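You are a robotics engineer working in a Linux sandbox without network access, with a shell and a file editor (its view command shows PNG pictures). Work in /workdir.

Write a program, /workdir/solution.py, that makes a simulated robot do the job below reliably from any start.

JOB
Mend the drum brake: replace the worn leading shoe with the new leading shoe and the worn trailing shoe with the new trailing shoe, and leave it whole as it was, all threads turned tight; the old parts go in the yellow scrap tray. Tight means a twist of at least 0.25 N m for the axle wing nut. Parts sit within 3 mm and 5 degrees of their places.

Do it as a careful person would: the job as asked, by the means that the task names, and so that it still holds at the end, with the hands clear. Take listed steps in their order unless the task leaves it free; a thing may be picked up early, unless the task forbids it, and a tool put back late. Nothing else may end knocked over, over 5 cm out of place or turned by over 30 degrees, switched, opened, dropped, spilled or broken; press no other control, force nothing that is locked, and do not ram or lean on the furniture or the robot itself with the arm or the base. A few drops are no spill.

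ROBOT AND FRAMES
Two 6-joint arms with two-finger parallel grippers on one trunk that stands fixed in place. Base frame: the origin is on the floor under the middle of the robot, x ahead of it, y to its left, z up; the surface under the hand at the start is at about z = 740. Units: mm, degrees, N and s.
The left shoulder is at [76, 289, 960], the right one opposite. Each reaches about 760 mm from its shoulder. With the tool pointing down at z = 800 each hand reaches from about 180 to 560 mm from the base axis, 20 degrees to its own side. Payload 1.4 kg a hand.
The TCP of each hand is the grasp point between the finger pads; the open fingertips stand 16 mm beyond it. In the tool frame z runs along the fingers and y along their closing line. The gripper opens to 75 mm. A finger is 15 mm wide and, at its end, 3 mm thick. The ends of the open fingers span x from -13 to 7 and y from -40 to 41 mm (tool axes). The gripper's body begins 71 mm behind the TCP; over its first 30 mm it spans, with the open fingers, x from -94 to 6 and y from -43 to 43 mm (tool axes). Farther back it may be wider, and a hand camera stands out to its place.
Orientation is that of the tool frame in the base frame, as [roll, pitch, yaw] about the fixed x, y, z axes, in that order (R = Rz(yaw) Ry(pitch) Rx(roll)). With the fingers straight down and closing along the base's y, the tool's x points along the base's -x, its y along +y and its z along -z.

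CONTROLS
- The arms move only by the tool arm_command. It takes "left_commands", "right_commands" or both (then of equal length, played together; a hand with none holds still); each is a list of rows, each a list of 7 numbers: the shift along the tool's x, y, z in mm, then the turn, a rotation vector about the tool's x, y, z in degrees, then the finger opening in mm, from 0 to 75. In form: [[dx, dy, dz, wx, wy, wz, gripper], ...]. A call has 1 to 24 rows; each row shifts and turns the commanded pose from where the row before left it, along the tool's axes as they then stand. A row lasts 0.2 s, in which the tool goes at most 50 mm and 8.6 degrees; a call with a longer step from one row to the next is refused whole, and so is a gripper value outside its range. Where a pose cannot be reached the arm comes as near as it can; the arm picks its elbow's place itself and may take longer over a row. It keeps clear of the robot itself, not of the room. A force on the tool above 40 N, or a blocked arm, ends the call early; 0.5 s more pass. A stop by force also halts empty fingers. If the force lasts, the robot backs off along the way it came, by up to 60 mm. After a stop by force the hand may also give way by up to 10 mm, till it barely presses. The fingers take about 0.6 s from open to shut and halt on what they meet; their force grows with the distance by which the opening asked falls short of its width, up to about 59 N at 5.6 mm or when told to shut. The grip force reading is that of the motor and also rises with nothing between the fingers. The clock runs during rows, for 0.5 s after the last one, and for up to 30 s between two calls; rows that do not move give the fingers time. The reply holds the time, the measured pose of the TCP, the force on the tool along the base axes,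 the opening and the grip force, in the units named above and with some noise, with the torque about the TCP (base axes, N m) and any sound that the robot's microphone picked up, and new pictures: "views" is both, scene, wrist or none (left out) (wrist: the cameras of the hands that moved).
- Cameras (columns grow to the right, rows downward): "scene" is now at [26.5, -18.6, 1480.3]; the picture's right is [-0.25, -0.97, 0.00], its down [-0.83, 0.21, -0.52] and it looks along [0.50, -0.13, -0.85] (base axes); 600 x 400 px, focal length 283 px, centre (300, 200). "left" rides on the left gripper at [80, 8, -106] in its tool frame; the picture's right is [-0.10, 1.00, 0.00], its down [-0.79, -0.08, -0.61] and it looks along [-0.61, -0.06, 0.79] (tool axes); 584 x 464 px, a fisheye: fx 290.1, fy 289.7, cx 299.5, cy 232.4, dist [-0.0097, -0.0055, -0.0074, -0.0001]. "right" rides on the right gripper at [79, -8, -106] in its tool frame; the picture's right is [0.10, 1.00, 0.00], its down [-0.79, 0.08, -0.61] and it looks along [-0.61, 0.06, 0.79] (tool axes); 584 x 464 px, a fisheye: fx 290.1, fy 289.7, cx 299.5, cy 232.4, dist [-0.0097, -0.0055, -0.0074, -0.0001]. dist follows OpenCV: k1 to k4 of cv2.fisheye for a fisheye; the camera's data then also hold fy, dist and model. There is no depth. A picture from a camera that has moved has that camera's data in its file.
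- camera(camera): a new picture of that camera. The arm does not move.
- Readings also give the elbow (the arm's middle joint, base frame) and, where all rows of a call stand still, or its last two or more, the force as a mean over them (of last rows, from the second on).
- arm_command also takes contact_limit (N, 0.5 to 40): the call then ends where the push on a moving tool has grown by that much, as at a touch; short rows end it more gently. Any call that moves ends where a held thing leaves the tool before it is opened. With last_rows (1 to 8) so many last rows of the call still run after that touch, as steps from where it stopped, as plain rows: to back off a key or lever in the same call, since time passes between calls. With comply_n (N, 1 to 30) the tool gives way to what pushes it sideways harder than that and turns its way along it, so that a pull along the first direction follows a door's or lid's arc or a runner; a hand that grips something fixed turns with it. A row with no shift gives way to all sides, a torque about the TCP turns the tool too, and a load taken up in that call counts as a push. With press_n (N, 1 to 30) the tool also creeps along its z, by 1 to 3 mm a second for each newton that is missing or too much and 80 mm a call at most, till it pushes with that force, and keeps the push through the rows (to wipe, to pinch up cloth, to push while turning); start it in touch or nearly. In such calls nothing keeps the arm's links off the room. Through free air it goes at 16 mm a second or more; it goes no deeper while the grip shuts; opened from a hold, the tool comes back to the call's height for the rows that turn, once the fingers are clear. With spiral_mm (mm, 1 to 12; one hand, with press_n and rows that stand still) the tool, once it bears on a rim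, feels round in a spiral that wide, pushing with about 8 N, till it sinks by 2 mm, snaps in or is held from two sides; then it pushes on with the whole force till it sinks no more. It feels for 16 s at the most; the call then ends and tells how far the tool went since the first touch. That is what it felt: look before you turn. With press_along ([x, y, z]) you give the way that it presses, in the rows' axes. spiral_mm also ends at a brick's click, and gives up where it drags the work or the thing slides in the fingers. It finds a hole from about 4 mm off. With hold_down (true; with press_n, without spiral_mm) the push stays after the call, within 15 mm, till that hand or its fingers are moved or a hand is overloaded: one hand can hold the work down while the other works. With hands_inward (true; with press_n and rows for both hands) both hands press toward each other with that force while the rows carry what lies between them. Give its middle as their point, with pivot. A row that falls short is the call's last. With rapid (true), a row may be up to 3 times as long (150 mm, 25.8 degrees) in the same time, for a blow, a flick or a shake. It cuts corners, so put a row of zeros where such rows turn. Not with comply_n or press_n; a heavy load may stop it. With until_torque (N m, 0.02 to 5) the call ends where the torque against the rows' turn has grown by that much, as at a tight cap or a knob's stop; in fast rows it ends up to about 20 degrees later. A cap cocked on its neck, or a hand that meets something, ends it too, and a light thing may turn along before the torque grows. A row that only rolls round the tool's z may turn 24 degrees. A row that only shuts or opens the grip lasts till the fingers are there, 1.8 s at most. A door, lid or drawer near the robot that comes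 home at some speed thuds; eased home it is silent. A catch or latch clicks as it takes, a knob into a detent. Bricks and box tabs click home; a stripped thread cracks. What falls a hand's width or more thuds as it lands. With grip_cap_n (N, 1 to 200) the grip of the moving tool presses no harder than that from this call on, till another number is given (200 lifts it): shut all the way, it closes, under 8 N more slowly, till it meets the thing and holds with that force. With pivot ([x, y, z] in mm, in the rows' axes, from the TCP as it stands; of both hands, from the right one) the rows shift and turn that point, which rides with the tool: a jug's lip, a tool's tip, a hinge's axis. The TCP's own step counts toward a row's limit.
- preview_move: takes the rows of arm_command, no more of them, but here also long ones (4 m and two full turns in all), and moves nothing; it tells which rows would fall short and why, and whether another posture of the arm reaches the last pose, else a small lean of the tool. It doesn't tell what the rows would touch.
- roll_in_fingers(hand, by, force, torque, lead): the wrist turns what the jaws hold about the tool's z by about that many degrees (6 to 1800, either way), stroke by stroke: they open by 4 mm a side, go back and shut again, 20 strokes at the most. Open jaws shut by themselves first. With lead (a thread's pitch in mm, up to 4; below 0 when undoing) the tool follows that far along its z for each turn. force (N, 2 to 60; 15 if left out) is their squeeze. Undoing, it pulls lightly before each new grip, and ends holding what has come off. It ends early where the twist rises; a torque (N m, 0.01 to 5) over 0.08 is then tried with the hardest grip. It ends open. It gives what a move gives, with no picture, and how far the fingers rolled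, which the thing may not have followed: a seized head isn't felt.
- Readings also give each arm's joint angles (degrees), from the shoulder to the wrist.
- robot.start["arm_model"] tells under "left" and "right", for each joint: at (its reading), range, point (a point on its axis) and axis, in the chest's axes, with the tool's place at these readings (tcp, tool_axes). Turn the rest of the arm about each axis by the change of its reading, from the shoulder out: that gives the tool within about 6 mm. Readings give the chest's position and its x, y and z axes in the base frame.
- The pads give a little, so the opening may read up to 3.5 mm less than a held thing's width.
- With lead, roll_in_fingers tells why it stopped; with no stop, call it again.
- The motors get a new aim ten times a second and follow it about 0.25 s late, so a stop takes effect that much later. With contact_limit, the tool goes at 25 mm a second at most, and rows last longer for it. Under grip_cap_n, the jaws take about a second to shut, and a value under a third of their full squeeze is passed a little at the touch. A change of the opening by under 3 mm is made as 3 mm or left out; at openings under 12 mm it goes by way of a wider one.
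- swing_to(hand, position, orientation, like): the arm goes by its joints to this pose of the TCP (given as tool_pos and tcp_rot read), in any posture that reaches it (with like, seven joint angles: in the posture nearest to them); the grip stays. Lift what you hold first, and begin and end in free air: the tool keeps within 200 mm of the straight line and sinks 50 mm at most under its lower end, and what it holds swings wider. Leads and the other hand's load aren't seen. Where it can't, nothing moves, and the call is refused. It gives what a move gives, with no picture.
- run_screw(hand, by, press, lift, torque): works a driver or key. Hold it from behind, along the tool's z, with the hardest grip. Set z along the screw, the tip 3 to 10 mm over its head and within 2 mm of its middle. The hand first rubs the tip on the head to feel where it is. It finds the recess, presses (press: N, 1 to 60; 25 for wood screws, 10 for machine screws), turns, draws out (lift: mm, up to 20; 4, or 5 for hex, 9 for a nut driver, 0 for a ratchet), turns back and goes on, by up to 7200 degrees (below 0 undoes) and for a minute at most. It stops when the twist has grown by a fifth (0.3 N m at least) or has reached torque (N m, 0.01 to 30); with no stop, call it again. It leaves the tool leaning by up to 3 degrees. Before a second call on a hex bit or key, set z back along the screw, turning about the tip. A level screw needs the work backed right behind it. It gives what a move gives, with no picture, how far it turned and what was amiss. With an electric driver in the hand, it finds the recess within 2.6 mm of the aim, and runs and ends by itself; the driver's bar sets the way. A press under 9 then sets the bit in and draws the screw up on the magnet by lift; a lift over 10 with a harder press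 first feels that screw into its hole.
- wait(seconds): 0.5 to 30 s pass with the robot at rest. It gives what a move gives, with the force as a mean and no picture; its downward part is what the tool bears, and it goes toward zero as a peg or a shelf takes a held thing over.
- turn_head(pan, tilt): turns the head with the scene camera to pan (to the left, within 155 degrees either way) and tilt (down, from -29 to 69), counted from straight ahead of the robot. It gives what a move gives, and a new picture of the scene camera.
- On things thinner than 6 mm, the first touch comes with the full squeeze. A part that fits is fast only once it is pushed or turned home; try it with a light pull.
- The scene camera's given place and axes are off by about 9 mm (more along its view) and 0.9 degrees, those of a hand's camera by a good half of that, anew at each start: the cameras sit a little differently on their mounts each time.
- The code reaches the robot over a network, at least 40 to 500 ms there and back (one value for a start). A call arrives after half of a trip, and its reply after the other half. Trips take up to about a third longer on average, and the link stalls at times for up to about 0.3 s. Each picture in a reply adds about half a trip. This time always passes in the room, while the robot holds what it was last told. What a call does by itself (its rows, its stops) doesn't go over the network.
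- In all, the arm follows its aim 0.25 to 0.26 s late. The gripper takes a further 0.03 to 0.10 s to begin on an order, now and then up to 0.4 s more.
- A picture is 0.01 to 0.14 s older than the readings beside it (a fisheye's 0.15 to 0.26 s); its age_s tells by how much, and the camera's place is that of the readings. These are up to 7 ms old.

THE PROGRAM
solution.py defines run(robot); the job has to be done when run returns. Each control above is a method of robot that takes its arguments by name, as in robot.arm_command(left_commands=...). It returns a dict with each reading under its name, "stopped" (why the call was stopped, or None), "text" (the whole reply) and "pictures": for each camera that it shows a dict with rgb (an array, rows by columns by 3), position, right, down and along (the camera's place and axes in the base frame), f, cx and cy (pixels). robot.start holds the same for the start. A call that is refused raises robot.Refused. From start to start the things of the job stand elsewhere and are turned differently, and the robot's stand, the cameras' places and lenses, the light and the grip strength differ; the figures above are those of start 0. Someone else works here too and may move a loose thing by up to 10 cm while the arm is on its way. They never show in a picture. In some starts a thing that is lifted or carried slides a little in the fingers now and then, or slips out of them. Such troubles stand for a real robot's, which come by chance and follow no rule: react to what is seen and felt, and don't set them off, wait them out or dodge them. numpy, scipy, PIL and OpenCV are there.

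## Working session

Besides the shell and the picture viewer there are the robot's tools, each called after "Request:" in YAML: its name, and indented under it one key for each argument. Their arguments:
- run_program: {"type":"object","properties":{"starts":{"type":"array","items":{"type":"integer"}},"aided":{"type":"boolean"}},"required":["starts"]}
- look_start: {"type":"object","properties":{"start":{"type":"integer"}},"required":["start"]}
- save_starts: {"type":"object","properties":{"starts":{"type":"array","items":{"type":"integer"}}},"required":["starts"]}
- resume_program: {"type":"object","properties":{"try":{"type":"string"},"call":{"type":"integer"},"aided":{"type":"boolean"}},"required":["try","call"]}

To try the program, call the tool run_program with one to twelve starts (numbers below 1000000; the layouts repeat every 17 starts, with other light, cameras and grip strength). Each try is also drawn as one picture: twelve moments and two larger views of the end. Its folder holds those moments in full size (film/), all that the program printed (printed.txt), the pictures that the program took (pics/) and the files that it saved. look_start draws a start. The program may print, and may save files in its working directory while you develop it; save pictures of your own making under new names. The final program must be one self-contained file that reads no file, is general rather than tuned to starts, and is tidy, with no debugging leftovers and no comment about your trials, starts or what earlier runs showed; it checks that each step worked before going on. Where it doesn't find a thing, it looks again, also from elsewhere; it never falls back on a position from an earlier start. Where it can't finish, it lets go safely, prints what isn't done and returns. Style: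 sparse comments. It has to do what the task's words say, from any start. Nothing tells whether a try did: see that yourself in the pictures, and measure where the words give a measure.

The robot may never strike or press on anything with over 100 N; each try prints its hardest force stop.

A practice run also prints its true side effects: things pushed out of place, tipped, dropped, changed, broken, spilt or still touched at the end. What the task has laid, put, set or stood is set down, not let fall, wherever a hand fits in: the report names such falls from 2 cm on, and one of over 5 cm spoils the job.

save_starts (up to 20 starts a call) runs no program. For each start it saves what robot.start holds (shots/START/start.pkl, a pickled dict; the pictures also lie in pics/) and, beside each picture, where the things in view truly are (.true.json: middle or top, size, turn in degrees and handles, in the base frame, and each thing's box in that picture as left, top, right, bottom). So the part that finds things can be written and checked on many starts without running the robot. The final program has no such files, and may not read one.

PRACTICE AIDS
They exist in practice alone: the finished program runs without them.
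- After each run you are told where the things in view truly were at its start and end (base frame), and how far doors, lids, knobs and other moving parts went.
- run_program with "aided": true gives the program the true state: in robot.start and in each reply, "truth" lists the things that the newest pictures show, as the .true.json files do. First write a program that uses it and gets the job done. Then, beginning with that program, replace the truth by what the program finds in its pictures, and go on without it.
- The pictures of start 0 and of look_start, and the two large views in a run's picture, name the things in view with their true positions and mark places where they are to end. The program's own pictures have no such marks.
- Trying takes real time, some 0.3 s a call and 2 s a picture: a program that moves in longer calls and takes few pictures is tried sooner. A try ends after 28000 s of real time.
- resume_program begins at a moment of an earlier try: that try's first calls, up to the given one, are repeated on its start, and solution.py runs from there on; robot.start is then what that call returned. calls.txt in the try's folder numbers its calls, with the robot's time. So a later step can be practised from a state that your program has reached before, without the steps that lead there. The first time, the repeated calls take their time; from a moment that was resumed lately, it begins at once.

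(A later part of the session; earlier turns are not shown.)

```bash
cd /workdir && ls && ls dev src && wc -l src/* && cat dev/build.sh && cat dev/t4.py && cat dev/all.py && cat dev/ed.py
```

```text
dev
pics
runs
shots
solution.py
src
start0
dev:
all.py
b2.sh
bench.py
build.sh
calls.py
debug.py
ed.py
f1.py
f2.py
fit0.py
geo.py
id3.py
ident.py
ident2.py
keep
kin.py
last.txt
layouts.py
lg.py
lib0.py
m_drum.py
m_drum2.py
m_fing.py
m_fing2.py
m_in.py
m_new.py
m_nut.py
m_nut2.py
mont.py
n.sh
pics.py
plan_test.py
reach.py
resume.txt
rp.py
sharp.py
src_022
src_027
src_030
src_031
src_032
src_old
sum.sh
t1.py
t2.py
t3.py
t4.py
v1.py
x1.py
x10.py
x11.py
x12.py
x13.py
x2.py
x3.py
x4.py
x5.py
x6.py
x7.py
x8.py
x9.py

src:
p0_geom.py
p1_shape.py
p2_models.py
p3_vision.py
p4_robot.py
p5_task.py
  179 src/p0_geom.py
  157 src/p1_shape.py
  135 src/p2_models.py
  223 src/p3_vision.py
  266 src/p4_robot.py
  708 src/p5_task.py
 1668 total
#!/bin/bash
# build.sh [experiment file]
cd /workdir; cat src/p[0-9]*.py > solution.py
if [ -n "$1" ]; then cat dev/debug.py "$1" >> solution.py; fi
python3 -c "import ast;ast.parse(open('/workdir/solution.py').read())"


_rng = [None]
PLAN, LIFTS = {}, {}
_lift, _drive = Job.lift, Hand.drive


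class Seq:
    def __init__(self, v): self.v = list(v)
    def __float__(self): return float(self.v.pop(0) if len(self.v) > 1 else self.v[0])


def lift(self, hand, part, height):
    key = part.name + ('-out' if part.host else '-in')
    LIFTS['now'] = key
    return _lift(self, hand, part, height)


def drive(self, aims, **options):
    key = LIFTS.get('now')
    if self.held and key in PLAN and len(aims) > 4:
        if PLAN[key] < len(aims) - 3:
            n, g = min(PLAN.pop(key), 20), self.grip
            self.grip = Seq([g] * n + [min(self.width + 12, 75)])
            try:
                _drive(self, aims[:n + 3])
            except Mishap:
                pass
            print('    INJECT', key, (self.pose @ self.in_hand)[:3, 3] - [0, 0, TABLE], '@%d' % CALLS[0])
            self.set_grip(0)
            raise Mishap('injected')
        PLAN[key] = max(0, PLAN[key] - (len(aims) - 3))
    return _drive(self, aims, **options)


Job.lift, Hand.drive = lift, drive
_recover1 = Job.recover


def recover(self, hand):
    part = hand.held
    try:
        _recover1(self, hand)
    finally:
        if part: tr(part.name)


Job.recover = recover


def run(robot):
    rng = np.random.default_rng(int(abs(robot.start['left_force'][0] * 1000 + robot.start['pictures']['left']['rgb'].sum())))
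    keys = ['nut-out', 'drum-out', 'spring-out', 'worn leading shoe-out', 'worn trailing shoe-out', 'new leading shoe-in',
            'new trailing shoe-in', 'spring-in', 'drum-in', 'nut-in']
    odds = np.array([2, .5, 2, 1, 1, 1.5, 1.5, 2, .5, 2])
    if robot.start['t'] < 1:
        PLAN.update({str(k): int(rng.integers(10, 30)) for k in rng.choice(keys, 4, replace=False, p=odds / odds.sum())})
    print('PLAN', PLAN)
    job, first = begin(robot)
    play(job, first, 11)
    tr('')


def run(robot):
    job, first = begin(robot)
    play(job, first, int(open('/workdir/dev/last.txt').read()))
    tr('')
def sub(path, old, new, n=1):
    s=open(path).read()
    assert s.count(old)==n, (path, old, s.count(old))
    open(path,'w').write(s.replace(old,new))
def cut(path, a, b, new):
    s=open(path).read()
    i=s.index(a); j=s.index(b,i)
    open(path,'w').write(s[:i]+new+s[j:])
G,S,M,V,R,T=['/workdir/src/'+f for f in ('p0_geom.py','p1_shape.py','p2_models.py','p3_vision.py','p4_robot.py','p5_task.py')]
D='/workdir/dev/debug.py'
```

```bash
cd /workdir && cat src/p0_geom.py src/p1_shape.py src/p2_models.py
```

```text
"""Change the shoes of a drum brake with two soft arms, guided by models fitted in the hand cameras."""
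import random
from contextlib import suppress
from functools import cached_property, lru_cache, partial
from itertools import islice, product

import cv2
import numpy as np
from scipy.spatial import ConvexHull
from scipy.spatial.transform import Rotation

TABLE = 740.0
DOWN = np.diag([-1.0, 1.0, -1.0])


class Trouble(Exception):
    """The job cannot go on."""


class Mishap(Exception):
    """A step went wrong and may be tried again."""


class Blocked(Mishap):
    """Something is in the way."""


# ---------------------------------------------------------------- geometry

def rot(x=0.0, y=0.0, z=0.0):
    return Rotation.from_rotvec([x, y, z], degrees=True).as_matrix()


def rotvec(R):
    return Rotation.from_matrix(R).as_rotvec(degrees=True)


def pose(p=(0, 0, 0), R=None):
    T = np.eye(4)
    T[:3, 3] = p
    if R is not None:
        T[:3, :3] = R
    return T


def inv(T):
    return pose(-T[:3, :3].T @ T[:3, 3], T[:3, :3].T)


def apply(T, P):
    return np.asarray(P, float) @ T[:3, :3].T + T[:3, 3]


def shifted(T, d):
    return pose(T[:3, 3] + d, T[:3, :3])


def raised(T, dz):
    return shifted(T, [0, 0, dz])


def nudged(T, x):
    """T moved by a shift and a rotation vector, both in its own axes."""
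    return T @ pose(x[:3], rot(*x[3:]))


def between(A, B):
    D = inv(A) @ B
    return np.r_[D[:3, 3], rotvec(D[:3, :3])]


def blend(A, B, t):
    return pose(A[:3, 3] + t * (B[:3, 3] - A[:3, 3]), A[:3, :3] @ rot(*t * rotvec(A[:3, :3].T @ B[:3, :3])))


def stages(A, B, step, turn):
    way = between(A, B)
    n = int(max(1, np.ceil(norm(way[:3]) / step), np.ceil(norm(way[3:]) / turn)))
    return [blend(A, B, i / n) for i in range(1, n + 1)]


def turned(T, R, point):
    return pose(point + R @ (T[:3, 3] - point), R @ T[:3, :3])


def norm(v):
    return np.linalg.norm(v, axis=-1)


def unit(v):
    return v / (norm(v) + 1e-9)


def wrap(a, period=360):
    return (a + period / 2) % period - period / 2


def polar(r, a):
    a = np.radians(a)
    return np.stack([r * np.cos(a), r * np.sin(a)], -1)


def bearing(v):
    return np.degrees(np.arctan2(v[1], v[0]))


def yaw_of(T):
    return np.degrees(np.arctan2(T[1, 0] - T[0, 1], T[0, 0] + T[1, 1]))


def tilt_of(T):
    return np.degrees(np.arccos(np.clip(T[2, 2], -1, 1)))


def tool(p, yaw, lean=0.0):
    """Fingers down, then leant away from the camera, which looks along the yaw."""
    return pose(p, rot(z=yaw) @ rot(y=-lean) @ DOWN)


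def pinch(point, yaw, lean, back):
    """The tool with the low corner of its fingertips level with a point, and some way behind it."""
    return tool(np.subtract(point, [*polar(back, yaw), 0]), yaw, lean) @ pose([-6.1, 0, -16])


def pinches(frame, width, leans, depth=7):
    """Grasps from either side round the y axis of a frame, each with its width."""
    return [(frame @ tool([0, 0, 0], yaw, lean) @ pose([0.7, 0, depth - 16]), width) for lean in leans for yaw in (0, 180)]


def heading(T):
    return wrap(bearing(T[:3, 1]) - 90)


# ---------------------------------------------------------------- arm kinematics

SHOULDER, UPPER, FORE, LINK = 20.0, 264.0, 252.3, 74.1
WRIST, LENS = np.array([44.0, 0.0, 166.3]), np.array([80.0, 0.0, -106.0])
GUARDED = np.array([[0, 0, 0], LENS, [-44, 0, -100], -WRIST])
DECK = np.array([[226, 850], [194, 875], [245, 905], [225, 905]])  # x or z that each must pass to clear the robot
STIFFNESS = np.array([75.0, 75, 75, 14, 14, 14])  # N m per radian
DRAG = np.array([0.2, 0.42, 0.27, 0.3, 0.3, 0.22])  # degrees by which friction holds each joint back


def arm_pose(base, q):
    """q: bearing, bends of the shoulder, elbow and wrist, swing and roll."""
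    slopes = np.cumsum(q[1:4])
    out, up = np.array([UPPER, FORE, LINK]) @ polar(1, slopes)[:, ::-1]
    R = rot(z=q[0]) @ rot(y=slopes[2]) @ rot(x=q[4]) @ rot(z=-q[5])
    return pose(base + [*polar(SHOULDER + out, q[0]), up] + R @ WRIST, R)


def arm_angles(base, T):
    w = T[:3, 3] - T[:3, :3] @ WRIST - base
    az = bearing(w)
    R = rot(z=-az) @ T[:3, :3]
    link = bearing([R[2, 2], R[0, 2]]) % 360
    swing = -np.degrees(np.arcsin(np.clip(R[1, 2], -1, 1)))
    roll = -bearing((rot(x=-swing) @ rot(y=-link) @ R)[:, 0])
    v = np.array([w[2], norm(w[:2]) - SHOULDER]) - polar(LINK, link)
    span = norm(v)
    bend = [np.degrees(np.arccos(np.clip((a * a + span * span - b * b) / (2 * a * span), -1, 1)))
            for a, b in ((UPPER, FORE), (FORE, UPPER))]
    return np.array([az, bearing(v) - bend[0], sum(bend), link - bearing(v) - bend[1], swing, roll]), span


def arm_slack(base, T):
    """How far a pose is from the arm's limits, in millimetres or degrees."""
    q, span = arm_angles(base, T)
    return min(UPPER + FORE - span, span - 150, 88 - abs(q[3] - 13.8), 80 - abs(q[4]), 118 - abs(q[5]),
               *(apply(T, GUARDED)[:, ::2] - DECK).max(1))


def arm_yield(base, q, force, point):
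    """By how many degrees the joints must aim ahead to exert a force at a point of the tool."""
    at = apply(arm_pose(base, q), point)
    work = np.array([(apply(arm_pose(base, q + 0.01 * e), point) - at) @ force for e in np.eye(6)])
    return np.degrees(work / 1000 / np.radians(0.01) / STIFFNESS)


# ---------------------------------------------------------------- shapes

SKIP, ANY, LIGHT, DARK, BLUE, WARM, RED, DOT = range(8)


def along(P, step, *tags):
    P = np.asarray(P, float)
    s = np.r_[0, np.cumsum(norm(np.diff(P, axis=0)))]
    n = max(2, int(s[-1] / step))
    at = (np.arange(n) + 0.5) * s[-1] / n
    i = np.searchsorted(s, at) - 1
    T = (P[i + 1] - P[i]) / (s[i + 1] - s[i])[:, None]
    return np.c_[P[i] + T * (at - s[i])[:, None], T, np.tile(tags, (n, 1))]


class Shape:
    """Edges to look for and convex solids that may hide them.

    Outlines run anticlockwise; the kind of an edge tells how its inside differs from its outside.
    """

    two_faced = False  # whether it looks from below as it does from above

    def __init__(self, *parts):
        self.edges, self.tubes, self.solids = [], [], []
        for part in parts:
            self.edges += part.edges
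            self.tubes += part.tubes
            self.solids += part.solids

    def moved(self, T):
        """A copy that is shifted, and turned about z or mirrored."""
        copy, R = Shape(), T[:3, :3]
        copy.edges, copy.tubes = ([np.c_[apply(T, E[:, :3]), E[:, 3:6] @ R.T * np.linalg.det(R), E[:, 6:]] for E in part]
                                  for part in (self.edges, self.tubes))
        for planes, circle in self.solids:
            normals = planes[:, :3] @ R.T
            copy.solids.append((np.c_[normals, planes[:, 3] + normals @ T[:3, 3]],
                                None if circle is None else np.r_[apply(T, [*circle[:2], 0])[:2], circle[2]]))
        return copy

    def curve(self, P, front, back=None, step=2.5):
        self.edges.append(along(P, step, front, front if back is None else back))

    def tube(self, P, r, kind, step=2.0):
        self.tubes.append(along(P, step, r, kind))

    def line(self, a, b, front, back=None, cut=1.0, step=2.5):
        a, b = np.asarray(a, float), np.asarray(b, float)
        d = (b - a) / norm(b - a) * cut
        self.curve([a + d, b - d], front, back, step)

    def arc(self, c, r, z, front, back=None, span=(0, 360), step=2.5):
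        self.curve(np.c_[c + polar(r, np.linspace(*span, 121)), np.full(121, z)], front, back, step)

    def outline(self, corners, z, front, back=None, cut=1.0, step=2.5):
        for a, b in zip(corners, np.roll(corners, -1, 0)):
            self.line([*a, z], [*b, z], front, back, cut, step)

    def dots(self, P):
        for t in ([1, 0, 0], [0, 1, 0]):
            self.edges.append(np.c_[P, np.tile([*t, DOT, DOT], (len(P), 1))])

    def cylinder(self, c, r, z0, z1, side=SKIP):
        self.solids.append((np.array([[0, 0, 1, z1], [0, 0, -1, -z0]], float), np.r_[c, r]))
        if side:
            self.tube([[*c, z0 + 1], [*c, z1 - 1]], r, side)

    def block(self, P):
        planes = np.unique(np.round(ConvexHull(P).equations, 4), axis=0)
        self.solids.append((planes * [1, 1, 1, -1], None))

    def prism(self, corners, z0, z1):
        self.block([[*c, z] for c in corners for z in (z0, z1)])

    def band(self, r0, r1, span, z0, z1, pieces):
        cuts = np.linspace(*span, pieces + 1)
        for a, b in zip(cuts, cuts[1:]):
            inner = r0 / np.cos(np.radians(b - a) / 2)
            self.prism([polar(inner, a), polar(inner, b), *polar(r1, np.linspace(a, b, 3))], z0, z1)

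    def seen_from(self, eye):
        if self.two_faced and eye[2] < 0:
            P, T, kind = self.seen_from(eye * [1, 1, -1])
            return P * [1, 1, -1], T * [-1, -1, 1], kind
        E = np.vstack([np.zeros((0, 8))] + self.edges)
        facing = (np.cross(E[:, 3:6], [0, 0, 1]) * (eye - E[:, :3])).sum(1) > 0
        out = [np.c_[E[:, :6], np.where(facing, E[:, 6], E[:, 7])]]
        for tube in self.tubes:
            P, T, r = tube[:, :3], tube[:, 3:6], tube[:, 6:7]
            aside = np.cross(T, eye - P)
            sine = np.minimum(r / norm(aside)[:, None], 1)
            aside /= norm(aside)[:, None]
            for s in (1, -1):
                rim = P + r * (s * aside * np.sqrt(1 - sine ** 2) + np.cross(aside, T) * sine)
                out.append(np.c_[rim, s * T, tube[:, 7]])
        E = np.vstack(out)
        E = E[(E[:, 6] != SKIP) & ~self.hides(E[:, :3], eye, -0.4)]
        return E[:, :3], E[:, 3:6], E[:, 6].astype(int)

    def hides(self, P, eye, grow):
        d = eye - P
        hidden = np.zeros(len(P), bool)
        for planes, circle in self.solids:
            rate = d @ planes[:, :3].T + 1e-9
            t = (planes[:, 3] + grow - P @ planes[:, :3].T) / rate
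            lo, hi = np.where(rate < 0, t, 0).max(1), np.where(rate > 0, t, 1).min(1)
            if circle is not None:
                o = P[:, :2] - circle[:2]
                a, b = (d[:, :2] ** 2).sum(1) + 1e-9, (o * d[:, :2]).sum(1)
                root = np.sqrt(np.maximum(b * b - a * ((o * o).sum(1) - (circle[2] + grow) ** 2), 0))
                lo, hi = np.maximum(lo, (-b - root) / a), np.minimum(hi, (-b + root) / a)
            hidden |= hi > np.maximum(lo, 0)
        return hidden

    def distance(self, P):
        """Roughly how near the points come to the solids; below zero inside."""
        least = np.inf
        for planes, circle in self.solids:
            gap = (P @ planes[:, :3].T - planes[:, 3]).max(1)
            if circle is not None:
                gap = np.maximum(gap, norm(P[:, :2] - circle[:2]) - circle[2])
            least = min(least, gap.min())
        return least

    @cached_property
    def points(self):
        return np.vstack(self.edges or self.tubes)[:, :3]

    def middle(self, T):
        return apply(T, (self.points.min(0) + self.points.max(0)) / 2)

    def bottom(self, T):
        return apply(T, self.points)[:, 2].min()


def rectangle(x0, x1, y0, y1):
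    return np.array([[x0, y0], [x1, y0], [x1, y1], [x0, y1]], float)


def finger_shape(width):
    shape = Shape()
    for s in (1, -1):
        def at(x, y, z):
            return [x, s * (width / 2 + y), z]
        chain = [at(-47.4, 0, -44.4), at(-7.5, 0, 15.4), at(6.1, 0, 16), at(6.1, 2.65, 16),
                 at(6, 7.5, -10.8), at(6.5, 21.1, -44.4)]
        for a, b in zip(chain, chain[1:]):
            length = norm(np.subtract(a, b))
            shape.line(*((b, a) if s > 0 else (a, b)), DARK, cut=max(0.8, 0.12 * length), step=min(2, length / 9))
        shape.block(chain[1:5] + [at(-7.5, 2.65, 15.4), at(6, 0, -10.8), at(-25, 0, -10.8), at(-25, 6, -10.8)])
        shape.block([at(6, 0, -10.8), at(6, 7.5, -10.8), at(-25, 0, -10.8), at(-25, 6, -10.8)]
                    + [at(x, y, -71) for x in (7, -66) for y in (0, 33)])
    shape.prism(rectangle(-94, 7, -60, 60), -130, -62)
    return shape


@lru_cache
def hand_points(width):
    """Points on the fingers, and a little outside the gripper's body and its camera."""
    rungs = [(z, *(np.interp(z, (-44, -11, 16), ends) for ends in ((-49, -26, -7.5), (23, 8, 2.7))))
             for z in (16, 13, 10, 6, 1, -5, -12, -20, -28, -36, -44, -54)]
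    fingers = [[x, s * (width / 2 + y), z] for z, far, thick in rungs
               for x, y, s in product(np.linspace(far, 6, 4), (0, thick), (1, -1))]
    body = [*product(np.linspace(-101, 12, 11), np.linspace(-50, 50, 10), [-64]),
            *product((-101, -60, -25, 12), (-50, -16, 16, 50), (-85, -105, -150, -195))]
    return np.vstack([fingers, body, LENS + list(product((-20, 20), (-28, 0, 28), (-20, 20)))])


# The brake's frame lies on the table under the axle, with the label toward -x.
DRUM_Z, SHOE_Z, SPRING_Z, NUT_Z, AXLE_TOP = 37.0, 45.0, 49.6, 97.0, 116.0
PITCH, THREAD = 1.5, 9.0
EYE, HOLE = np.array([36.0, 9.45]), np.array([-15.3, 30.8])
LOOP = np.array([[21.3, 0], [19.8, 8], [15.9, 14.8], [7, 20.5], [0, 21.8], [-8, 24.5], HOLE])


def base_shape():
    shape = Shape()
    shape.outline(rectangle(-75, 75, -80, 80), 12.2, SKIP, BLUE, cut=9, step=4)
    shape.outline(rectangle(-75, 75, -80, 80), 3, BLUE, SKIP, cut=9, step=4)
    shape.outline(rectangle(-72.9, -59, -42.7, 42.7), 12.4, WARM)
    shape.prism(rectangle(-75, 75, -80, 80), 3, 12.2)
    shape.arc((0, 0), 60.1, 30.8, WARM, SKIP, step=4)
    shape.cylinder((0, 0), 60, 31, 35)
    shape.cylinder((0, 0), 5, 95, AXLE_TOP)
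    return shape


def plate_shape():
    shape = base_shape()
    shape.arc((0, 0), 60.1, 35.8, ANY, LIGHT, step=4)
    shape.cylinder((0, 0), 5, 50, 95, ANY)
    return shape


def shoe_shape(side, new):
    """A shoe about the axle, eye toward +x, on the left for side 1."""
    shape, dark = Shape(), ANY if new else DARK
    shape.arc((0, 0), 43.9, 8.8, ANY, span=(22, 161))
    shape.arc((0, 0), 43.9, 2.4, SKIP, ANY, span=(32, 158))
    shape.arc((0, 0), 26.7, 2.4, ANY, span=(32, 152))
    shape.arc((0, 0), 26.7, -2.4, SKIP, ANY, span=(32, 152))
    shape.arc((0, 0), 48, 8.8, BLUE if new else ANY, span=(34, 148))
    for span in ((21, 33), (149, 163)):
        shape.arc((0, 0), 48, 8.8, ANY, dark, span=span)
        shape.arc((0, 0), 48, -8.8, dark, SKIP, span=span)
    shape.arc((0, 0), 51.8, 7.9, ANY, span=(35, 147))
    shape.arc((0, 0), 51.8, -7.9, dark, SKIP, span=(35, 147))
    for r, a in ((51.8, 34), (51.8, 148), (48, 20), (48, 164), (48, 148)):
        shape.line([*polar(r, a), -8], [*polar(r, a), 8], ANY)
    shape.arc(EYE, 8.5, 8.6, ANY, step=2)
    shape.arc(EYE, 4.05, 8.6, ANY, step=1.5)
    shape.cylinder(EYE, 8.5, -8.6, 8.6, ANY)
    shape.arc(HOLE, 2.05, 2.4, DARK, step=1.2)
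    pad = rectangle(-42.9, -29, 4.2, 11.8)
    shape.outline(pad, 8.7, ANY, step=2)
    shape.prism(pad, -8.7, 8.7)
    for corner in pad[:2]:
        shape.line([*corner, -8.7], [*corner, 8.7], ANY)
    shape.band(43.9, 48, (20, 164), -8.8, 8.8, 10)
    shape.band(47, 51.8, (34, 148), -7.9, 7.9, 8)
    shape.band(26.7, 45, (20, 164), -2.4, 2.4, 6)
    shape = shape.moved(np.diag([1, side, 1, 1]))
    shape.two_faced = True
    return shape


def spring_shape():
    shape = Shape()
    loop = np.vstack([LOOP[:0:-1] * [1, -1], LOOP])
    shape.tube(np.c_[loop, np.zeros(len(loop))], 1.7, RED)
    for end in loop[[0, -1]]:
        shape.tube([[*end, -8.5], [*end, -1]], 1.6, RED, 1)
    return shape


def drum_shape():
    shape = Shape()
    shape.arc((0, 0), 64, 24.2, SKIP, LIGHT)
    shape.arc((0, 0), 27, 56.4, LIGHT, SKIP)
    shape.arc((0, 0), 57, 0, SKIP, step=10)
    shape.cylinder((0, 0), 57, 0, 23)
    shape.cylinder((0, 0), 64, 21, 23.8)
    shape.cylinder((0, 0), 19, 28, 50, ANY)
    shape.cylinder((0, 0), 27, 50.5, 56.4)
    for r, z in ((60.7, 23.8), (23.4, 56.5)):
        shape.dots(np.c_[polar(r, np.arange(10, 360, 20)), np.full(18, z)])
    return shape


def nut_shape():
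    shape = Shape()
    shape.cylinder((0, 0), 9.6, 0, 13.8, ANY)
    shape.arc((0, 0), 9.6, 13.8, ANY, step=2)
    shape.arc((0, 0), 9.6, 0, SKIP, ANY, step=2)
    shape.arc((0, 0), 5, 13.8, DARK, step=1.5)
    shape.arc((0, 0), 5, 0, ANY, step=1.5)
    wing = np.array([[9.5, 3.3], [12.8, 4.3], [23.2, 14.1], [24, 21.6], [19.7, 24.3], [13.2, 21.1], [9.3, 15.6]])
    for s in (1, -1):
        shape.block([[s * r, y, z] for r, z in wing for y in (-2.2, 2.2)])
        for y in (-2.2, 2.2):
            for a, b in zip(wing, wing[1:]):
                shape.line([s * a[0], y, a[1]], [s * b[0], y, b[1]], ANY, cut=0.6, step=1.5)
        for r, z in wing[2:5]:
            shape.line([s * r, -2.2, z], [s * r, 2.2, z], ANY, cut=0.6, step=1.3)
    return shape


def box_shape(x, y, height):
    shape, corners = Shape(), rectangle(-x, x, -y, y)
    shape.outline(corners, height, SKIP, WARM, cut=12, step=5)
    shape.outline(corners, 1, WARM, SKIP, cut=12, step=5)
    return shape


def tray_shape():
    shape = box_shape(77.5, 97.5, 35)
    shape.prism(rectangle(-66, 66, -86, 86), -9, 4)
    for s in (1, -1):
        shape.prism(s * rectangle(65.5, 77.5, -97.5, 97.5), 0, 35)
        shape.prism(s * rectangle(-77.5, 77.5, 85.5, 97.5), 0, 35)
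    return shape


def board_shape():
    shape = box_shape(150, 150, 9)
    shape.prism(rectangle(-150, 150, -150, 150), 0, 9)
    shape.prism(rectangle(-82, -42, 48, 106), 0, 19)
    shape.cylinder((66, -76), 4, 0, 19)
    return shape
```

```bash
cd /workdir && cat src/p3_vision.py
```

```text
# ---------------------------------------------------------------- pictures

SURE = 0.6  # the part of its edges that must be found before a thing counts as seen
SLIDE = 70  # pixels by which a guess can be off


class Picture:
    def __init__(self, data, plain=False):
        """A plain picture shows no print or pattern on strongly coloured things."""
        self.data, self.rgb = data, data['rgb']
        u, _, vt = np.linalg.svd(np.array([data['right'], data['down'], data['along']], float).T)
        self.place = pose(data['position'], u @ vt)
        self.f = np.array([data['f'], data.get('fy', data['f'])])
        self.centre = np.array([data['cx'], data['cy']])
        self.dist = np.r_[np.asarray(data['dist'])[::-1], 1] if 'dist' in data else None
        soft = cv2.GaussianBlur(self.rgb.astype(np.float32), (0, 0), 0.7)
        log = 100 * np.log(soft + 25)
        colour = cv2.GaussianBlur(log[..., :1] - log[..., :0:-1], (0, 0), 0.6) * [0.8, 1.2]
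        grey = soft.mean(2)
        self.channels = np.dstack([100 * np.sqrt(grey / np.percentile(grey, 75) + 0.1) * 1.6, colour]).astype(np.float32)
        light, warm = self.channels[..., 0], self.channels[..., 1]
        if plain:
            neutral = np.median(warm)
            np.clip(warm, neutral - 35, neutral + 35, out=warm)
            light += (np.median(light) - light) * np.clip((abs(warm - neutral) - 23) / 12, 0, 1)
        self.spots = cv2.GaussianBlur(light, (0, 0), 2.6) - cv2.GaussianBlur(light, (0, 0), 0.9)
        self.slopes = [cv2.GaussianBlur(cv2.Sobel(self.channels, cv2.CV_32F, *o) / 8, (0, 0), 1) for o in ((1, 0), (0, 1))]
        self.evidence = lru_cache(None)(self.edge_map)

    def edge_map(self, kind, sector):
        """How much each pixel looks like an edge of a kind and a direction, with a margin to slide into."""
        c, s = polar(1, sector * 22.5).astype(np.float32)
        dx, dy = self.slopes
        g = self.spots if kind == DOT else contrast(c * dx + s * dy, kind) - abs(contrast(c * dy - s * dx, kind))
        g = cv2.dilate(np.clip(g, 0, 4).astype(np.float32), np.ones((3, 3)))
        return np.pad(cv2.GaussianBlur(g, (0, 0), 1), SLIDE)

    def project(self, Q):
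        r = norm(Q[..., :2]) + 1e-9
        angle = np.arctan2(r, Q[..., 2])
        out = np.tan(np.minimum(angle, 1.5)) if self.dist is None else angle * np.polyval(self.dist, angle ** 2)
        return Q[..., :2] * (out / r)[..., None] * self.f + self.centre

    def ray(self, uv):
        m = (uv - self.centre) / self.f
        r = norm(m) + 1e-9
        angle = np.arctan(r)
        for _ in range(0 if self.dist is None else 10):
            angle = r / np.polyval(self.dist, angle ** 2)
        return np.concatenate([m * (np.sin(angle) / r)[..., None], np.cos(angle)[..., None]], -1)

    def shows(self, uv, margin=4):
        inside = ((uv > margin) & (uv < np.array(self.rgb.shape[1::-1]) - 1 - margin)).all(-1)
        return inside if self.dist is None else inside & (norm(uv - self.centre) < 295)

    def edges(self, shape, M, others=()):
        """The shape's edge points in view, with their pixels and inward normals; M is its pose in the camera."""
        P, T, kind = shape.seen_from(inv(M)[:3, 3])
        Q = apply(M, P)
        uv = self.project(Q)
        ok = self.shows(uv)
        for other, N in others:
            ok &= ~other.hides(apply(inv(N), Q), inv(N)[:3, 3], 1.0)
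        t = self.project(apply(M, P + 0.1 * T)) - uv
        n = t[:, ::-1] * [1, -1] / (norm(t)[:, None] + 1e-12)
        return P[ok], kind[ok], uv[ok], n[ok]

    def sample(self, image, uv):
        uv = uv.astype(np.float32)
        return cv2.remap(image, uv[..., 0], uv[..., 1], cv2.INTER_LINEAR, borderMode=cv2.BORDER_REPLICATE)

    def match(self, kind, uv, n, reach):
        """For each point the distance along its normal to the best edge of its kind, and that edge's strength."""
        t = np.arange(-reach - 1, reach + 1.1, 0.5)
        line = uv[:, None] + n[:, None] * t[:, None]
        across = n[:, None, ::-1] * [1, -1]
        profile = sum(self.sample(self.channels, line + k * across) for k in (-1, 0, 1)) / 3
        g = contrast(profile[:, 2:] - profile[:, :-2], kind[:, None])
        t = t[2:-2]
        peak = (g[:, 1:-1] >= g[:, :-2]) & (g[:, 1:-1] > g[:, 2:]) & (g[:, 1:-1] > 0)
        k = (peak * np.sqrt(abs(g[:, 1:-1])) * np.exp(-(t / reach) ** 2)).argmax(1)
        i = np.arange(len(k))
        offset = t[k] + 0.5 * vertex(g[i, k], g[i, k + 1], g[i, k + 2])
        strength = g[i, k + 1] * peak[i, k]
        dot = np.flatnonzero(kind == DOT)
        if len(dot):
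            t = np.arange(-np.ceil(reach) - 1, reach + 1.1)
            grid = np.stack(np.meshgrid(t, t), -1).reshape(-1, 2)
            g = self.sample(self.spots, np.round(uv[dot])[:, None] + grid)
            k = np.where(abs(grid).max(1) < t[-1], g, -99).argmax(1)
            i = np.arange(len(k))
            fine = np.stack([vertex(g[i, k - s], g[i, k], g[i, k + s]) for s in (1, len(t))], 1)
            offset[dot] = ((np.round(uv[dot]) + grid[k] + fine - uv[dot]) * n[dot]).sum(1)
            strength[dot] = g[i, k] * (abs(fine).max(1) <= 0.5)
        return offset, strength


def vertex(a, b, c):
    return np.clip(0.5 * (a - c) / np.minimum(a - 2 * b + c, -1e-6), -1, 1)


def apart(uv):
    """Leaves one of the points that fall on the same place in a picture."""
    return np.unique(np.round(uv / 2) @ [1, 1000], return_index=True)[1]


def contrast(step, kind):
    light, warm, red = np.moveaxis(step, -1, 0)
    return np.select([kind == k for k in (ANY, LIGHT, DARK, BLUE, WARM, RED)],
                     [np.hypot(light, warm), light, -light, -warm, warm, red], 0)


class Fit:
    """A shape's pose in the camera, refined from a start and weighed against a prior.

    Support is the part of its edges that is found, merit the same for the direction in which least is found,
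    and share the part that is in view.
    """

    def __init__(self, pics, shape, start, prior, spread, others=(), reaches=(6, 4, 3, 2, 2)):
        M, weight = start, np.linalg.inv(spread)
        self.pose, self.info, self.support, self.merit, self.share = M, np.zeros((6, 6)), 0.0, 0.0, 0.0
        for reach in reaches:
            P, kind, uv, n = pics[0].edges(shape, M, others)
            if len(P) < 20:
                return
            offset, strength = np.hstack([pic.match(kind, uv, n, reach) for pic in pics])
            P, uv, n = (np.tile(a, (len(pics), 1)) for a in (P, uv, n))
            trust = np.clip((strength - 1) / 5, 0, 1)

            def miss(N):
                return ((pics[0].project(apply(N, P)) - uv) * n).sum(1) - offset

            for _ in range(3):
                r = miss(M)
                J = np.array([miss(nudged(M, 0.01 * e)) - r for e in np.eye(6)]).T / 0.01
                w = trust / (1 + (r / (0.3 * reach)) ** 2) ** 2
                self.info = J.T @ (J * w[:, None])
                M = nudged(M, -np.linalg.solve(self.info + weight, J.T @ (w * r) + weight @ between(prior, M)))
        self.pose, self.share = M, len(P) / len(shape.seen_from(inv(M)[:3, 3])[0])
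        found, i = (strength > 1.8) & (abs(miss(M)) < 0.9), apart(uv)
        facing = (n[i] @ polar(1, np.arange(0, 180, 30)).T) ** 4
        self.support, self.merit = found.mean(), (found[i] @ facing / (facing.sum(0) + 1)).min()


def scan(pic, shape, starts, radius, others=(), keep=3, least=20):
    """The best of the given poses, each slid across the picture by up to radius pixels."""
    found, radius = [], int(radius)
    for M in starts:
        P, kind, uv, n = pic.edges(shape, M, others)
        if len(P) < least:
            continue
        score = np.zeros((radius + 1, radius + 1), np.float32)
        picked = np.unique(np.linspace(0, len(P) - 1, 250).astype(int))
        sector = np.round(np.arctan2(n[:, 1], n[:, 0]) * 8 / np.pi).astype(int) % 16 * (kind < DOT)
        for i in picked[apart(uv[picked])]:
            x, y = np.round(uv[i]).astype(int) + SLIDE - radius
            score += pic.evidence(kind[i], sector[i])[y:y + 2 * radius + 1:2, x:x + 2 * radius + 1:2]
        y, x = np.unravel_index(score.argmax(), score.shape)
        a, b = pic.ray(uv.mean(0)), pic.ray(uv.mean(0) + [2 * x - radius, 2 * y - radius])
        found.append((score[y, x] / max(len(picked), 40), pose(R=rot(*np.degrees(np.cross(a, b)))) @ M))
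    return [M for _, M in sorted(found, key=lambda f: -f[0])[:keep]]


def variants(M, turns=(0,), depths=(1,)):
    return [pose(M[:3, 3] * d, M[:3, :3] @ rot(z=a)) for a in turns for d in depths]


def best_fit(pic, shape, prior, spread, others, radius, tries):
    starts = [prior] + scan(pic, shape, tries, radius, others)
    return max((Fit([pic], shape, M, prior, spread, others) for M in starts), key=lambda f: f.support)


def propped_fit(pic, shape, fit, others):
    """A better fit, if there is one, for a thing that leans on something."""
    best, spread = fit, np.diag([400, 400, 400, 225, 225, 225])
    for _ in range(2 * (fit.support < 0.85)):
        middle = shape.middle(best.pose)
        tries = [shifted(turned(best.pose, rot(*a), middle), middle * d)
                 for a in product((-12, 0, 12), repeat=3) for d in (-0.08, -0.04, 0, 0.04)]
        best = max(best, best_fit(pic, shape, best.pose, spread, others, 8, tries), key=lambda f: f.support)
    return best if best.support > fit.support + 0.07 else fit


def search(pic, camera, thing, areas, turns, rests, others=(), loose=False):
    """Where a thing may lie, the likeliest first; each area is a point on a level surface and a reach from it."""
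    eye, origin, shape = inv(camera), camera[:3, 3], thing.shape
    pic, spread = Picture(pic.data, loose), np.diag([100, 100, 100, 25, 25, 64])

    def lying(p, yaw=0):
        return eye @ pose(p, rot(z=yaw))

    def polish(M, rest):
        tries = [N @ rest for N in variants(M, range(-15, 16, 3), (0.97, 1, 1.03))]
        return best_fit(pic, shape, M @ rest, spread, others, 8, tries)

    def distinct(fits):
        fits = sorted((fit for fit in fits if fit.share > (0.8 if loose else 0.5)), key=lambda fit: -fit.support - fit.merit)
        rays = [unit(shape.middle(fit.pose)) for fit in fits]
        return [fit for i, fit in enumerate(fits) if all(norm(rays[i] - ray) > 0.07 for ray in rays[:i])][:5]

    fits = []
    for (centre, reach), rest in product(areas, rests):
        step = 55 * norm(origin - centre) / pic.f[0]
        axis = np.linspace(-reach, reach, 2 * int(np.ceil(2 * reach / step)) + 1)[1::2]
        places = [p for p in centre + list(product(axis, axis, [0])) if pic.shows(pic.project(apply(eye, p)))]
        full = len(shape.seen_from(inv(lying(centre) @ rest)[:3, 3])[0])
        hints = []
        for M in scan(pic, shape, [lying(p, a) @ rest for p in places for a in turns], 40, others, 60, 0.4 * full):
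            T = camera @ M @ inv(rest)
            p = origin + (T[:3, 3] - origin) * (centre[2] - origin[2]) / (T[2, 3] - origin[2])
            if len(hints) < 8 and all(norm(p - q) > 15 or abs(wrap(yaw_of(T) - a)) > 25 for q, a in hints):
                hints.append((p, yaw_of(T)))
                fits.append(polish(lying(*hints[-1]), rest))
    fits = distinct(fits)
    if thing.twin is not None:
        fits += [polish(fit.pose @ thing.twin, np.eye(4)) for fit in fits]
    if loose:
        fits = [propped_fit(pic, shape, fit, others) for fit in fits if fit.support > 0.3]
    note('fits', [(round(float(f.support), 2), round(float(f.merit), 2), shape.middle(camera @ f.pose).round(), round(tilt_of(camera @ f.pose))) for f in distinct(fits)])
    return [camera @ fit.pose for fit in distinct(fits) if fit.support > SURE and fit.merit > 0.5 * loose]
```

```bash
cd /workdir && cat src/p4_robot.py
```

```text
# ---------------------------------------------------------------- what is known of arms and things

class Belief:
    """Kalman filter over the arms' errors and the places of the things on the table."""

    def __init__(self):
        self.x, self.P = np.zeros(0), np.zeros((0, 0))

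    def add(self, sigma):
        index = len(self.x) + np.arange(len(sigma))
        self.x = np.r_[self.x, np.zeros(len(sigma))]
        self.P = np.pad(self.P, (0, len(sigma)))
        self.loosen(index, sigma)
        return index

    def loosen(self, index, sigma):
        self.P[index, index] += np.square(sigma)

    def slope(self, predict, index):
        M, J = predict(), np.zeros((6, len(self.x)))
        for i in index:
            self.x[i] += 0.01
            J[:, i] = between(M, predict()) / 0.01
            self.x[i] -= 0.01
        return J

    def update(self, predict, J, fit):
        S = J @ self.P @ J.T
        gain = self.P @ J.T @ np.linalg.inv(S)
        for _ in range(4):
            self.x += gain @ between(predict(), fit.pose)
        self.P -= gain @ (S - np.linalg.inv(np.linalg.inv(S) + fit.info)) @ gain.T


class Thing:
    """Lies on the table, or sits in a host, where it belongs within some play of its home."""

    rests = (np.eye(4),)  # the ways it can lie, the right one first
    right = 1  # how many of them will do
    period = 360  # the turn after which it looks the same
    twin = None  # a pose in which it looks nearly the same
    play = ()  # across, in height, in tilt and in turn
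    holds = ()  # the pinches that can move it
    topple = 30  # the most tilt from which it falls back into its right rest
    weight, squeeze = 0.0, 200
    slide = 6  # how far from the intended grasp it may be held

    def __init__(self, belief, name, shape, radius, height=0.0, **traits):
        self.belief, self.name, self.shape, self.radius = belief, name, shape, radius
        vars(self).update(traits)
        self.home = self.seat = pose([0, 0, height])
        self.index = belief.add(np.zeros(6))
        self.origin = self.host = self.spot = None
        self.stray, self.tried = False, []

    def put(self, T, across, height=0.5, tilt=0.2, turn=3.0):
        self.origin, self.host = T, None
        self.belief.x[self.index] = 0
        self.belief.P[self.index] = self.belief.P[:, self.index] = 0
        self.belief.loosen(self.index, [across, across, height, tilt, tilt, turn])

    @property
    def pose(self):
        return self.host.pose @ self.seat if self.host else nudged(self.origin, self.belief.x[self.index])

    @property
    def middle(self):
        return self.shape.middle(self.pose)

    @property
    def seated(self):
        return bool(self.host) and all(norm(off) < play for off, play in zip(np.split(between(self.home, self.seat), [2, 3, 5]), self.play))


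class Hand:
    def __init__(self, robot, side, belief):
        self.robot, self.side, self.belief = robot, side, belief
        self.sign = 1 if side == 'left' else -1
        self.base = np.array([60, 300 * self.sign, 0]) + robot.start['chest position']
        self.index = belief.add([0.8, 1.3, 1.5, 2.5, 2, 2.5, 3, 3, 3, 0.5, 0.5, 0.5])
        self.reading = None
        self.note(robot.start)
        self.grip = self.opening = 75
        self.aim, self.trim = self.angles, np.zeros(6)
        self.load, self.held, self.in_hand = 0.0, None, None
        self.picture = Picture(robot.start['pictures'][side])
        self.mount = inv(self.reading) @ self.picture.place

    def note(self, reply):
        R = Rotation.from_euler('xyz', reply[self.side + '_tcp_rot'], degrees=True).as_matrix()
        T = pose(reply[self.side + '_tool_pos'], R)
        if self.reading is not None:
            way = between(self.reading, T)
            far = norm(way[:3]) + 2 * norm(way[3:])
            self.belief.loosen(self.index[6:], np.sqrt(0.1 + far / 100) * np.array([1, 1, 1, 0.2, 0.2, 0.2]))
        self.reading = T
        self.angles = arm_angles(self.base, T)[0]
        self.width = reply[self.side + '_gripper_width']
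        self.twist = reply[self.side + '_moment'][2]
        return reply

    def true_pose(self, angles):
        e = self.belief.x[self.index]
        return shifted(arm_pose(self.base, angles + e[:6]), e[6:9]) @ pose(R=rot(*e[9:]))

    @property
    def pose(self):
        return self.true_pose(self.angles) @ inv(arm_pose(self.base, self.angles)) @ self.reading

    def reading_for(self, T):
        guess = T
        for _ in range(4):
            angles = arm_angles(self.base, guess)[0]
            guess = T @ inv(self.true_pose(angles)) @ arm_pose(self.base, angles)
        return guess

    def slack(self, T):
        return arm_slack(self.base, self.reading_for(T))

    def eased(self, T, margin=5):
        """T, leant toward the shoulder just enough to be within reach."""
        axis = np.r_[polar(1, bearing(T[:3, 3] - self.base) - 90), 0]
        for tilt in range(45):
            leant = turned(T, rot(*axis * tilt), T[:3, 3])
            if self.slack(leant) >= margin:
                return leant
        return T

    def angles_for(self, T):
        return arm_angles(self.base, self.reading_for(T))[0]

    def viewpoint(self, point, distance):
        """A pose from which the camera sees a point clear of the fingers."""
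        ray = apply(self.mount, [0, *polar(distance, 110)])
        views = [tool(point, bearing(point - self.base), lean) @ pose(-ray) for lean in range(6, 40, 2)]
        return max(views, key=lambda T: min(self.slack(T), 5))

    def drive(self, aims, **options):
        """Command joint angles in turn; tells whether a stop on torque came first."""
        poses = [arm_pose(self.base, self.aim)]
        for q in aims:
            poses += stages(poses[-1], arm_pose(self.base, q), *((140, 25) if options.get('rapid') else (45, 8.2)))
        rows = [[*map(float, between(A, B)), float(self.grip)] for A, B in zip(poses, poses[1:])]
        self.aim = aims[-1]
        for i in range(0, len(rows), 24):
            reply = self.note(self.robot.arm_command(**{self.side + '_commands': rows[i:i + 24]}, **options))
            why = reply['stopped']
            if why or any('out of reach' in key for key in reply):
                self.aim, self.trim = self.angles, np.zeros(6)
                if why and not ('until_torque' in options and 'torque' in why):
                    raise Mishap(why)
                return bool(why)
        return False

    def follow(self, path, step=30.0, turn=7.5, push=(0, 0, 0), **options):
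        """Go through true poses in straight legs, aiming ahead by what friction, load and push take."""
        poses = [self.pose]
        for goal in path:
            poses += stages(poses[-1], goal, step, turn)
        qs = np.array([self.angles] + [self.angles_for(T) for T in poses[1:]])
        force = np.add(push, [0, 0, self.load])
        aims = [q + self.trim + arm_yield(self.base, q, force, np.zeros(3)) for q in qs[1:]]
        lead = np.clip(25 * np.diff(qs, axis=0), -0.7 * DRAG, 0.7 * DRAG)
        quiver = aims[-1] + np.outer([1, -1, 0], [0.02, 0, 0, 0, 0, 0])
        return self.drive([*(aims + lead), *quiver], **options)

    def go(self, *path, within=None, leeway=20, **options):
        self.follow(path, **options)
        for _ in range(6 if within else 0):
            if norm(between(self.pose, path[-1]) * [1, 1, 0.5, 0.5, 0.5, 0.5]) < within:
                break
            trim = self.trim + 0.35 * (self.angles_for(path[-1]) - self.angles)
            shift = between(arm_pose(self.base, self.angles), arm_pose(self.base, self.angles + trim))[:3]
            self.trim = trim / max(1, abs(trim).max() / 3, norm(shift) / 12)
            self.follow(path[-1:], **options)
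        if norm(between(self.pose, path[-1])[:3]) > leeway:
            self.trim = np.zeros(6)
            raise Blocked('the %s hand is held up' % self.side)

    def travel(self, goal):
        """Rise above everything on the table, and cross to a goal or to the place over it."""
        level, here = TABLE + 139 + (0.55 * self.held.radius if self.held else 0), self.pose
        top, over = (raised(T, max(0, level - apply(T, hand_points(0))[:, 2].min())) for T in (here, goal))
        ends = self.eased(top), self.eased(over)
        line = stages(*ends, 40, 7.5)
        joints = np.linspace(*map(self.angles_for, ends), len(line) + 1)[1:]
        way = stages(here, top, 30, 7.5) + [pose(T[:3, 3], self.true_pose(q)[:3, :3]) for T, q in zip(line, joints)]
        self.aim, self.trim = self.aim - self.trim, np.zeros(6)
        self.go(*[self.eased(T) for T in way], step=45, leeway=40)
        drift = self.angles + arm_yield(self.base, self.angles, [0, 0, self.load], np.zeros(3)) - self.aim
        self.aim = self.aim + drift - 0.8 * np.clip(drift, -DRAG, DRAG)

    def withdraw(self):
        self.travel(tool([320, 335 * self.sign, 1010], 0, 10))

    def set_grip(self, opening, force=None):
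        self.grip = opening
        self.drive([self.aim], **({} if force is None else {'grip_cap_n': force}))
        return self.width

    def snap(self, pause=0.5):
        self.note(self.robot.wait(seconds=pause))
        return Picture(self.robot.camera(camera=self.side)['pictures'][self.side])

    def calibrate(self, pics):
        """Find how the camera sits on its mount from the outline of the open fingers."""
        shape, prior = finger_shape(self.width), inv(self.mount)
        shape.solids = []
        P, _, _, n = pics[0].edges(shape, prior)
        axis = np.arange(-13, 13.1, 1.3)
        shifts = np.stack(np.meshgrid(axis, axis, axis), -1).reshape(-1, 1, 3)
        uv = pics[0].project(apply(prior, P + shifts))
        score = 0
        for pic in pics:
            light = cv2.GaussianBlur(pic.channels[..., 0], (0, 0), 1.2)
            score = score + np.clip(pic.sample(light, uv - n) - pic.sample(light, uv + n), -2, 8).sum(1)
        fit = Fit(pics, shape, prior @ pose(shifts[score.argmax(), 0]), prior, np.diag([16, 16, 16, 0.05, 0.05, 0.05]),
                  reaches=(3, 3, 2, 2))
        self.mount = inv(fit.pose)
        return fit.support

    @property
    def camera(self):
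        return self.pose @ self.mount

    def blockers(self, *things):
        """What may hide things from the camera: the fingers, what they hold, and the things given."""
        others = [(finger_shape(self.width), inv(self.mount))]
        others += [(self.held.shape, inv(self.mount) @ self.in_hand)] if self.held else []
        return others + [(thing.shape, inv(self.camera) @ thing.pose) for thing in things]

    def locate(self, thing, pic, hiding=()):
        """Fit a resting thing near its expected place, and learn from it."""
        def predict():
            return inv(self.camera) @ thing.pose

        prior, J = predict(), self.belief.slope(predict, np.r_[self.index, thing.index])
        spread = J @ self.belief.P @ J.T
        radius = np.clip(2 * np.sqrt(np.trace(spread[:3, :3])) * pic.f[0] / norm(prior[:3, 3]), 8, 60)
        count = min(int(np.sqrt(spread[5, 5]) / 2), 4)
        tries = variants(prior, range(-4 * count, 4 * count + 1, 4), (0.94, 0.97, 1, 1.03, 1.06) if radius > 20 else (1,))
        fit = best_fit(pic, thing.shape, prior, spread, self.blockers(*hiding), radius, tries)
        if fit.support < 0.75:
            freer = best_fit(pic, thing.shape, prior, spread + np.diag([36, 36, 36, 0, 0, 0]), self.blockers(*hiding), radius + 8, tries)
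            if freer.support > max(fit.support + 0.06, SURE):
                self.belief.loosen(self.index[6:9], [6, 6, 6])
                fit = freer
        note(fit)
        if fit.support > SURE:
            self.belief.update(predict, J, fit)
        return fit.support > SURE

    def inspect(self, pic, others=()):
        """Fit the held thing; tells whether it is still there."""
        eye, shape, others = inv(self.mount), self.held.shape, self.blockers()[:1] + list(others)
        prior = eye @ self.in_hand
        fit = best_fit(pic, shape, prior, np.diag([4, 4, 4, 25, 25, 25]), others, 10, [prior])
        if fit.support < 0.65:
            swung = [eye @ turned(self.in_hand, rot(y=a), [0, 0, 10]) for a in range(-40, 41, 4)]
            slid = best_fit(pic, shape, prior, np.diag([64, 64, 64, 400, 400, 400]), others, 24, swung)
            fit = slid if slid.support > max(fit.support + 0.1, 0.55) else fit
        if fit.support > 0.45:
            self.in_hand = self.mount @ fit.pose
        return fit.support > 0.45
```

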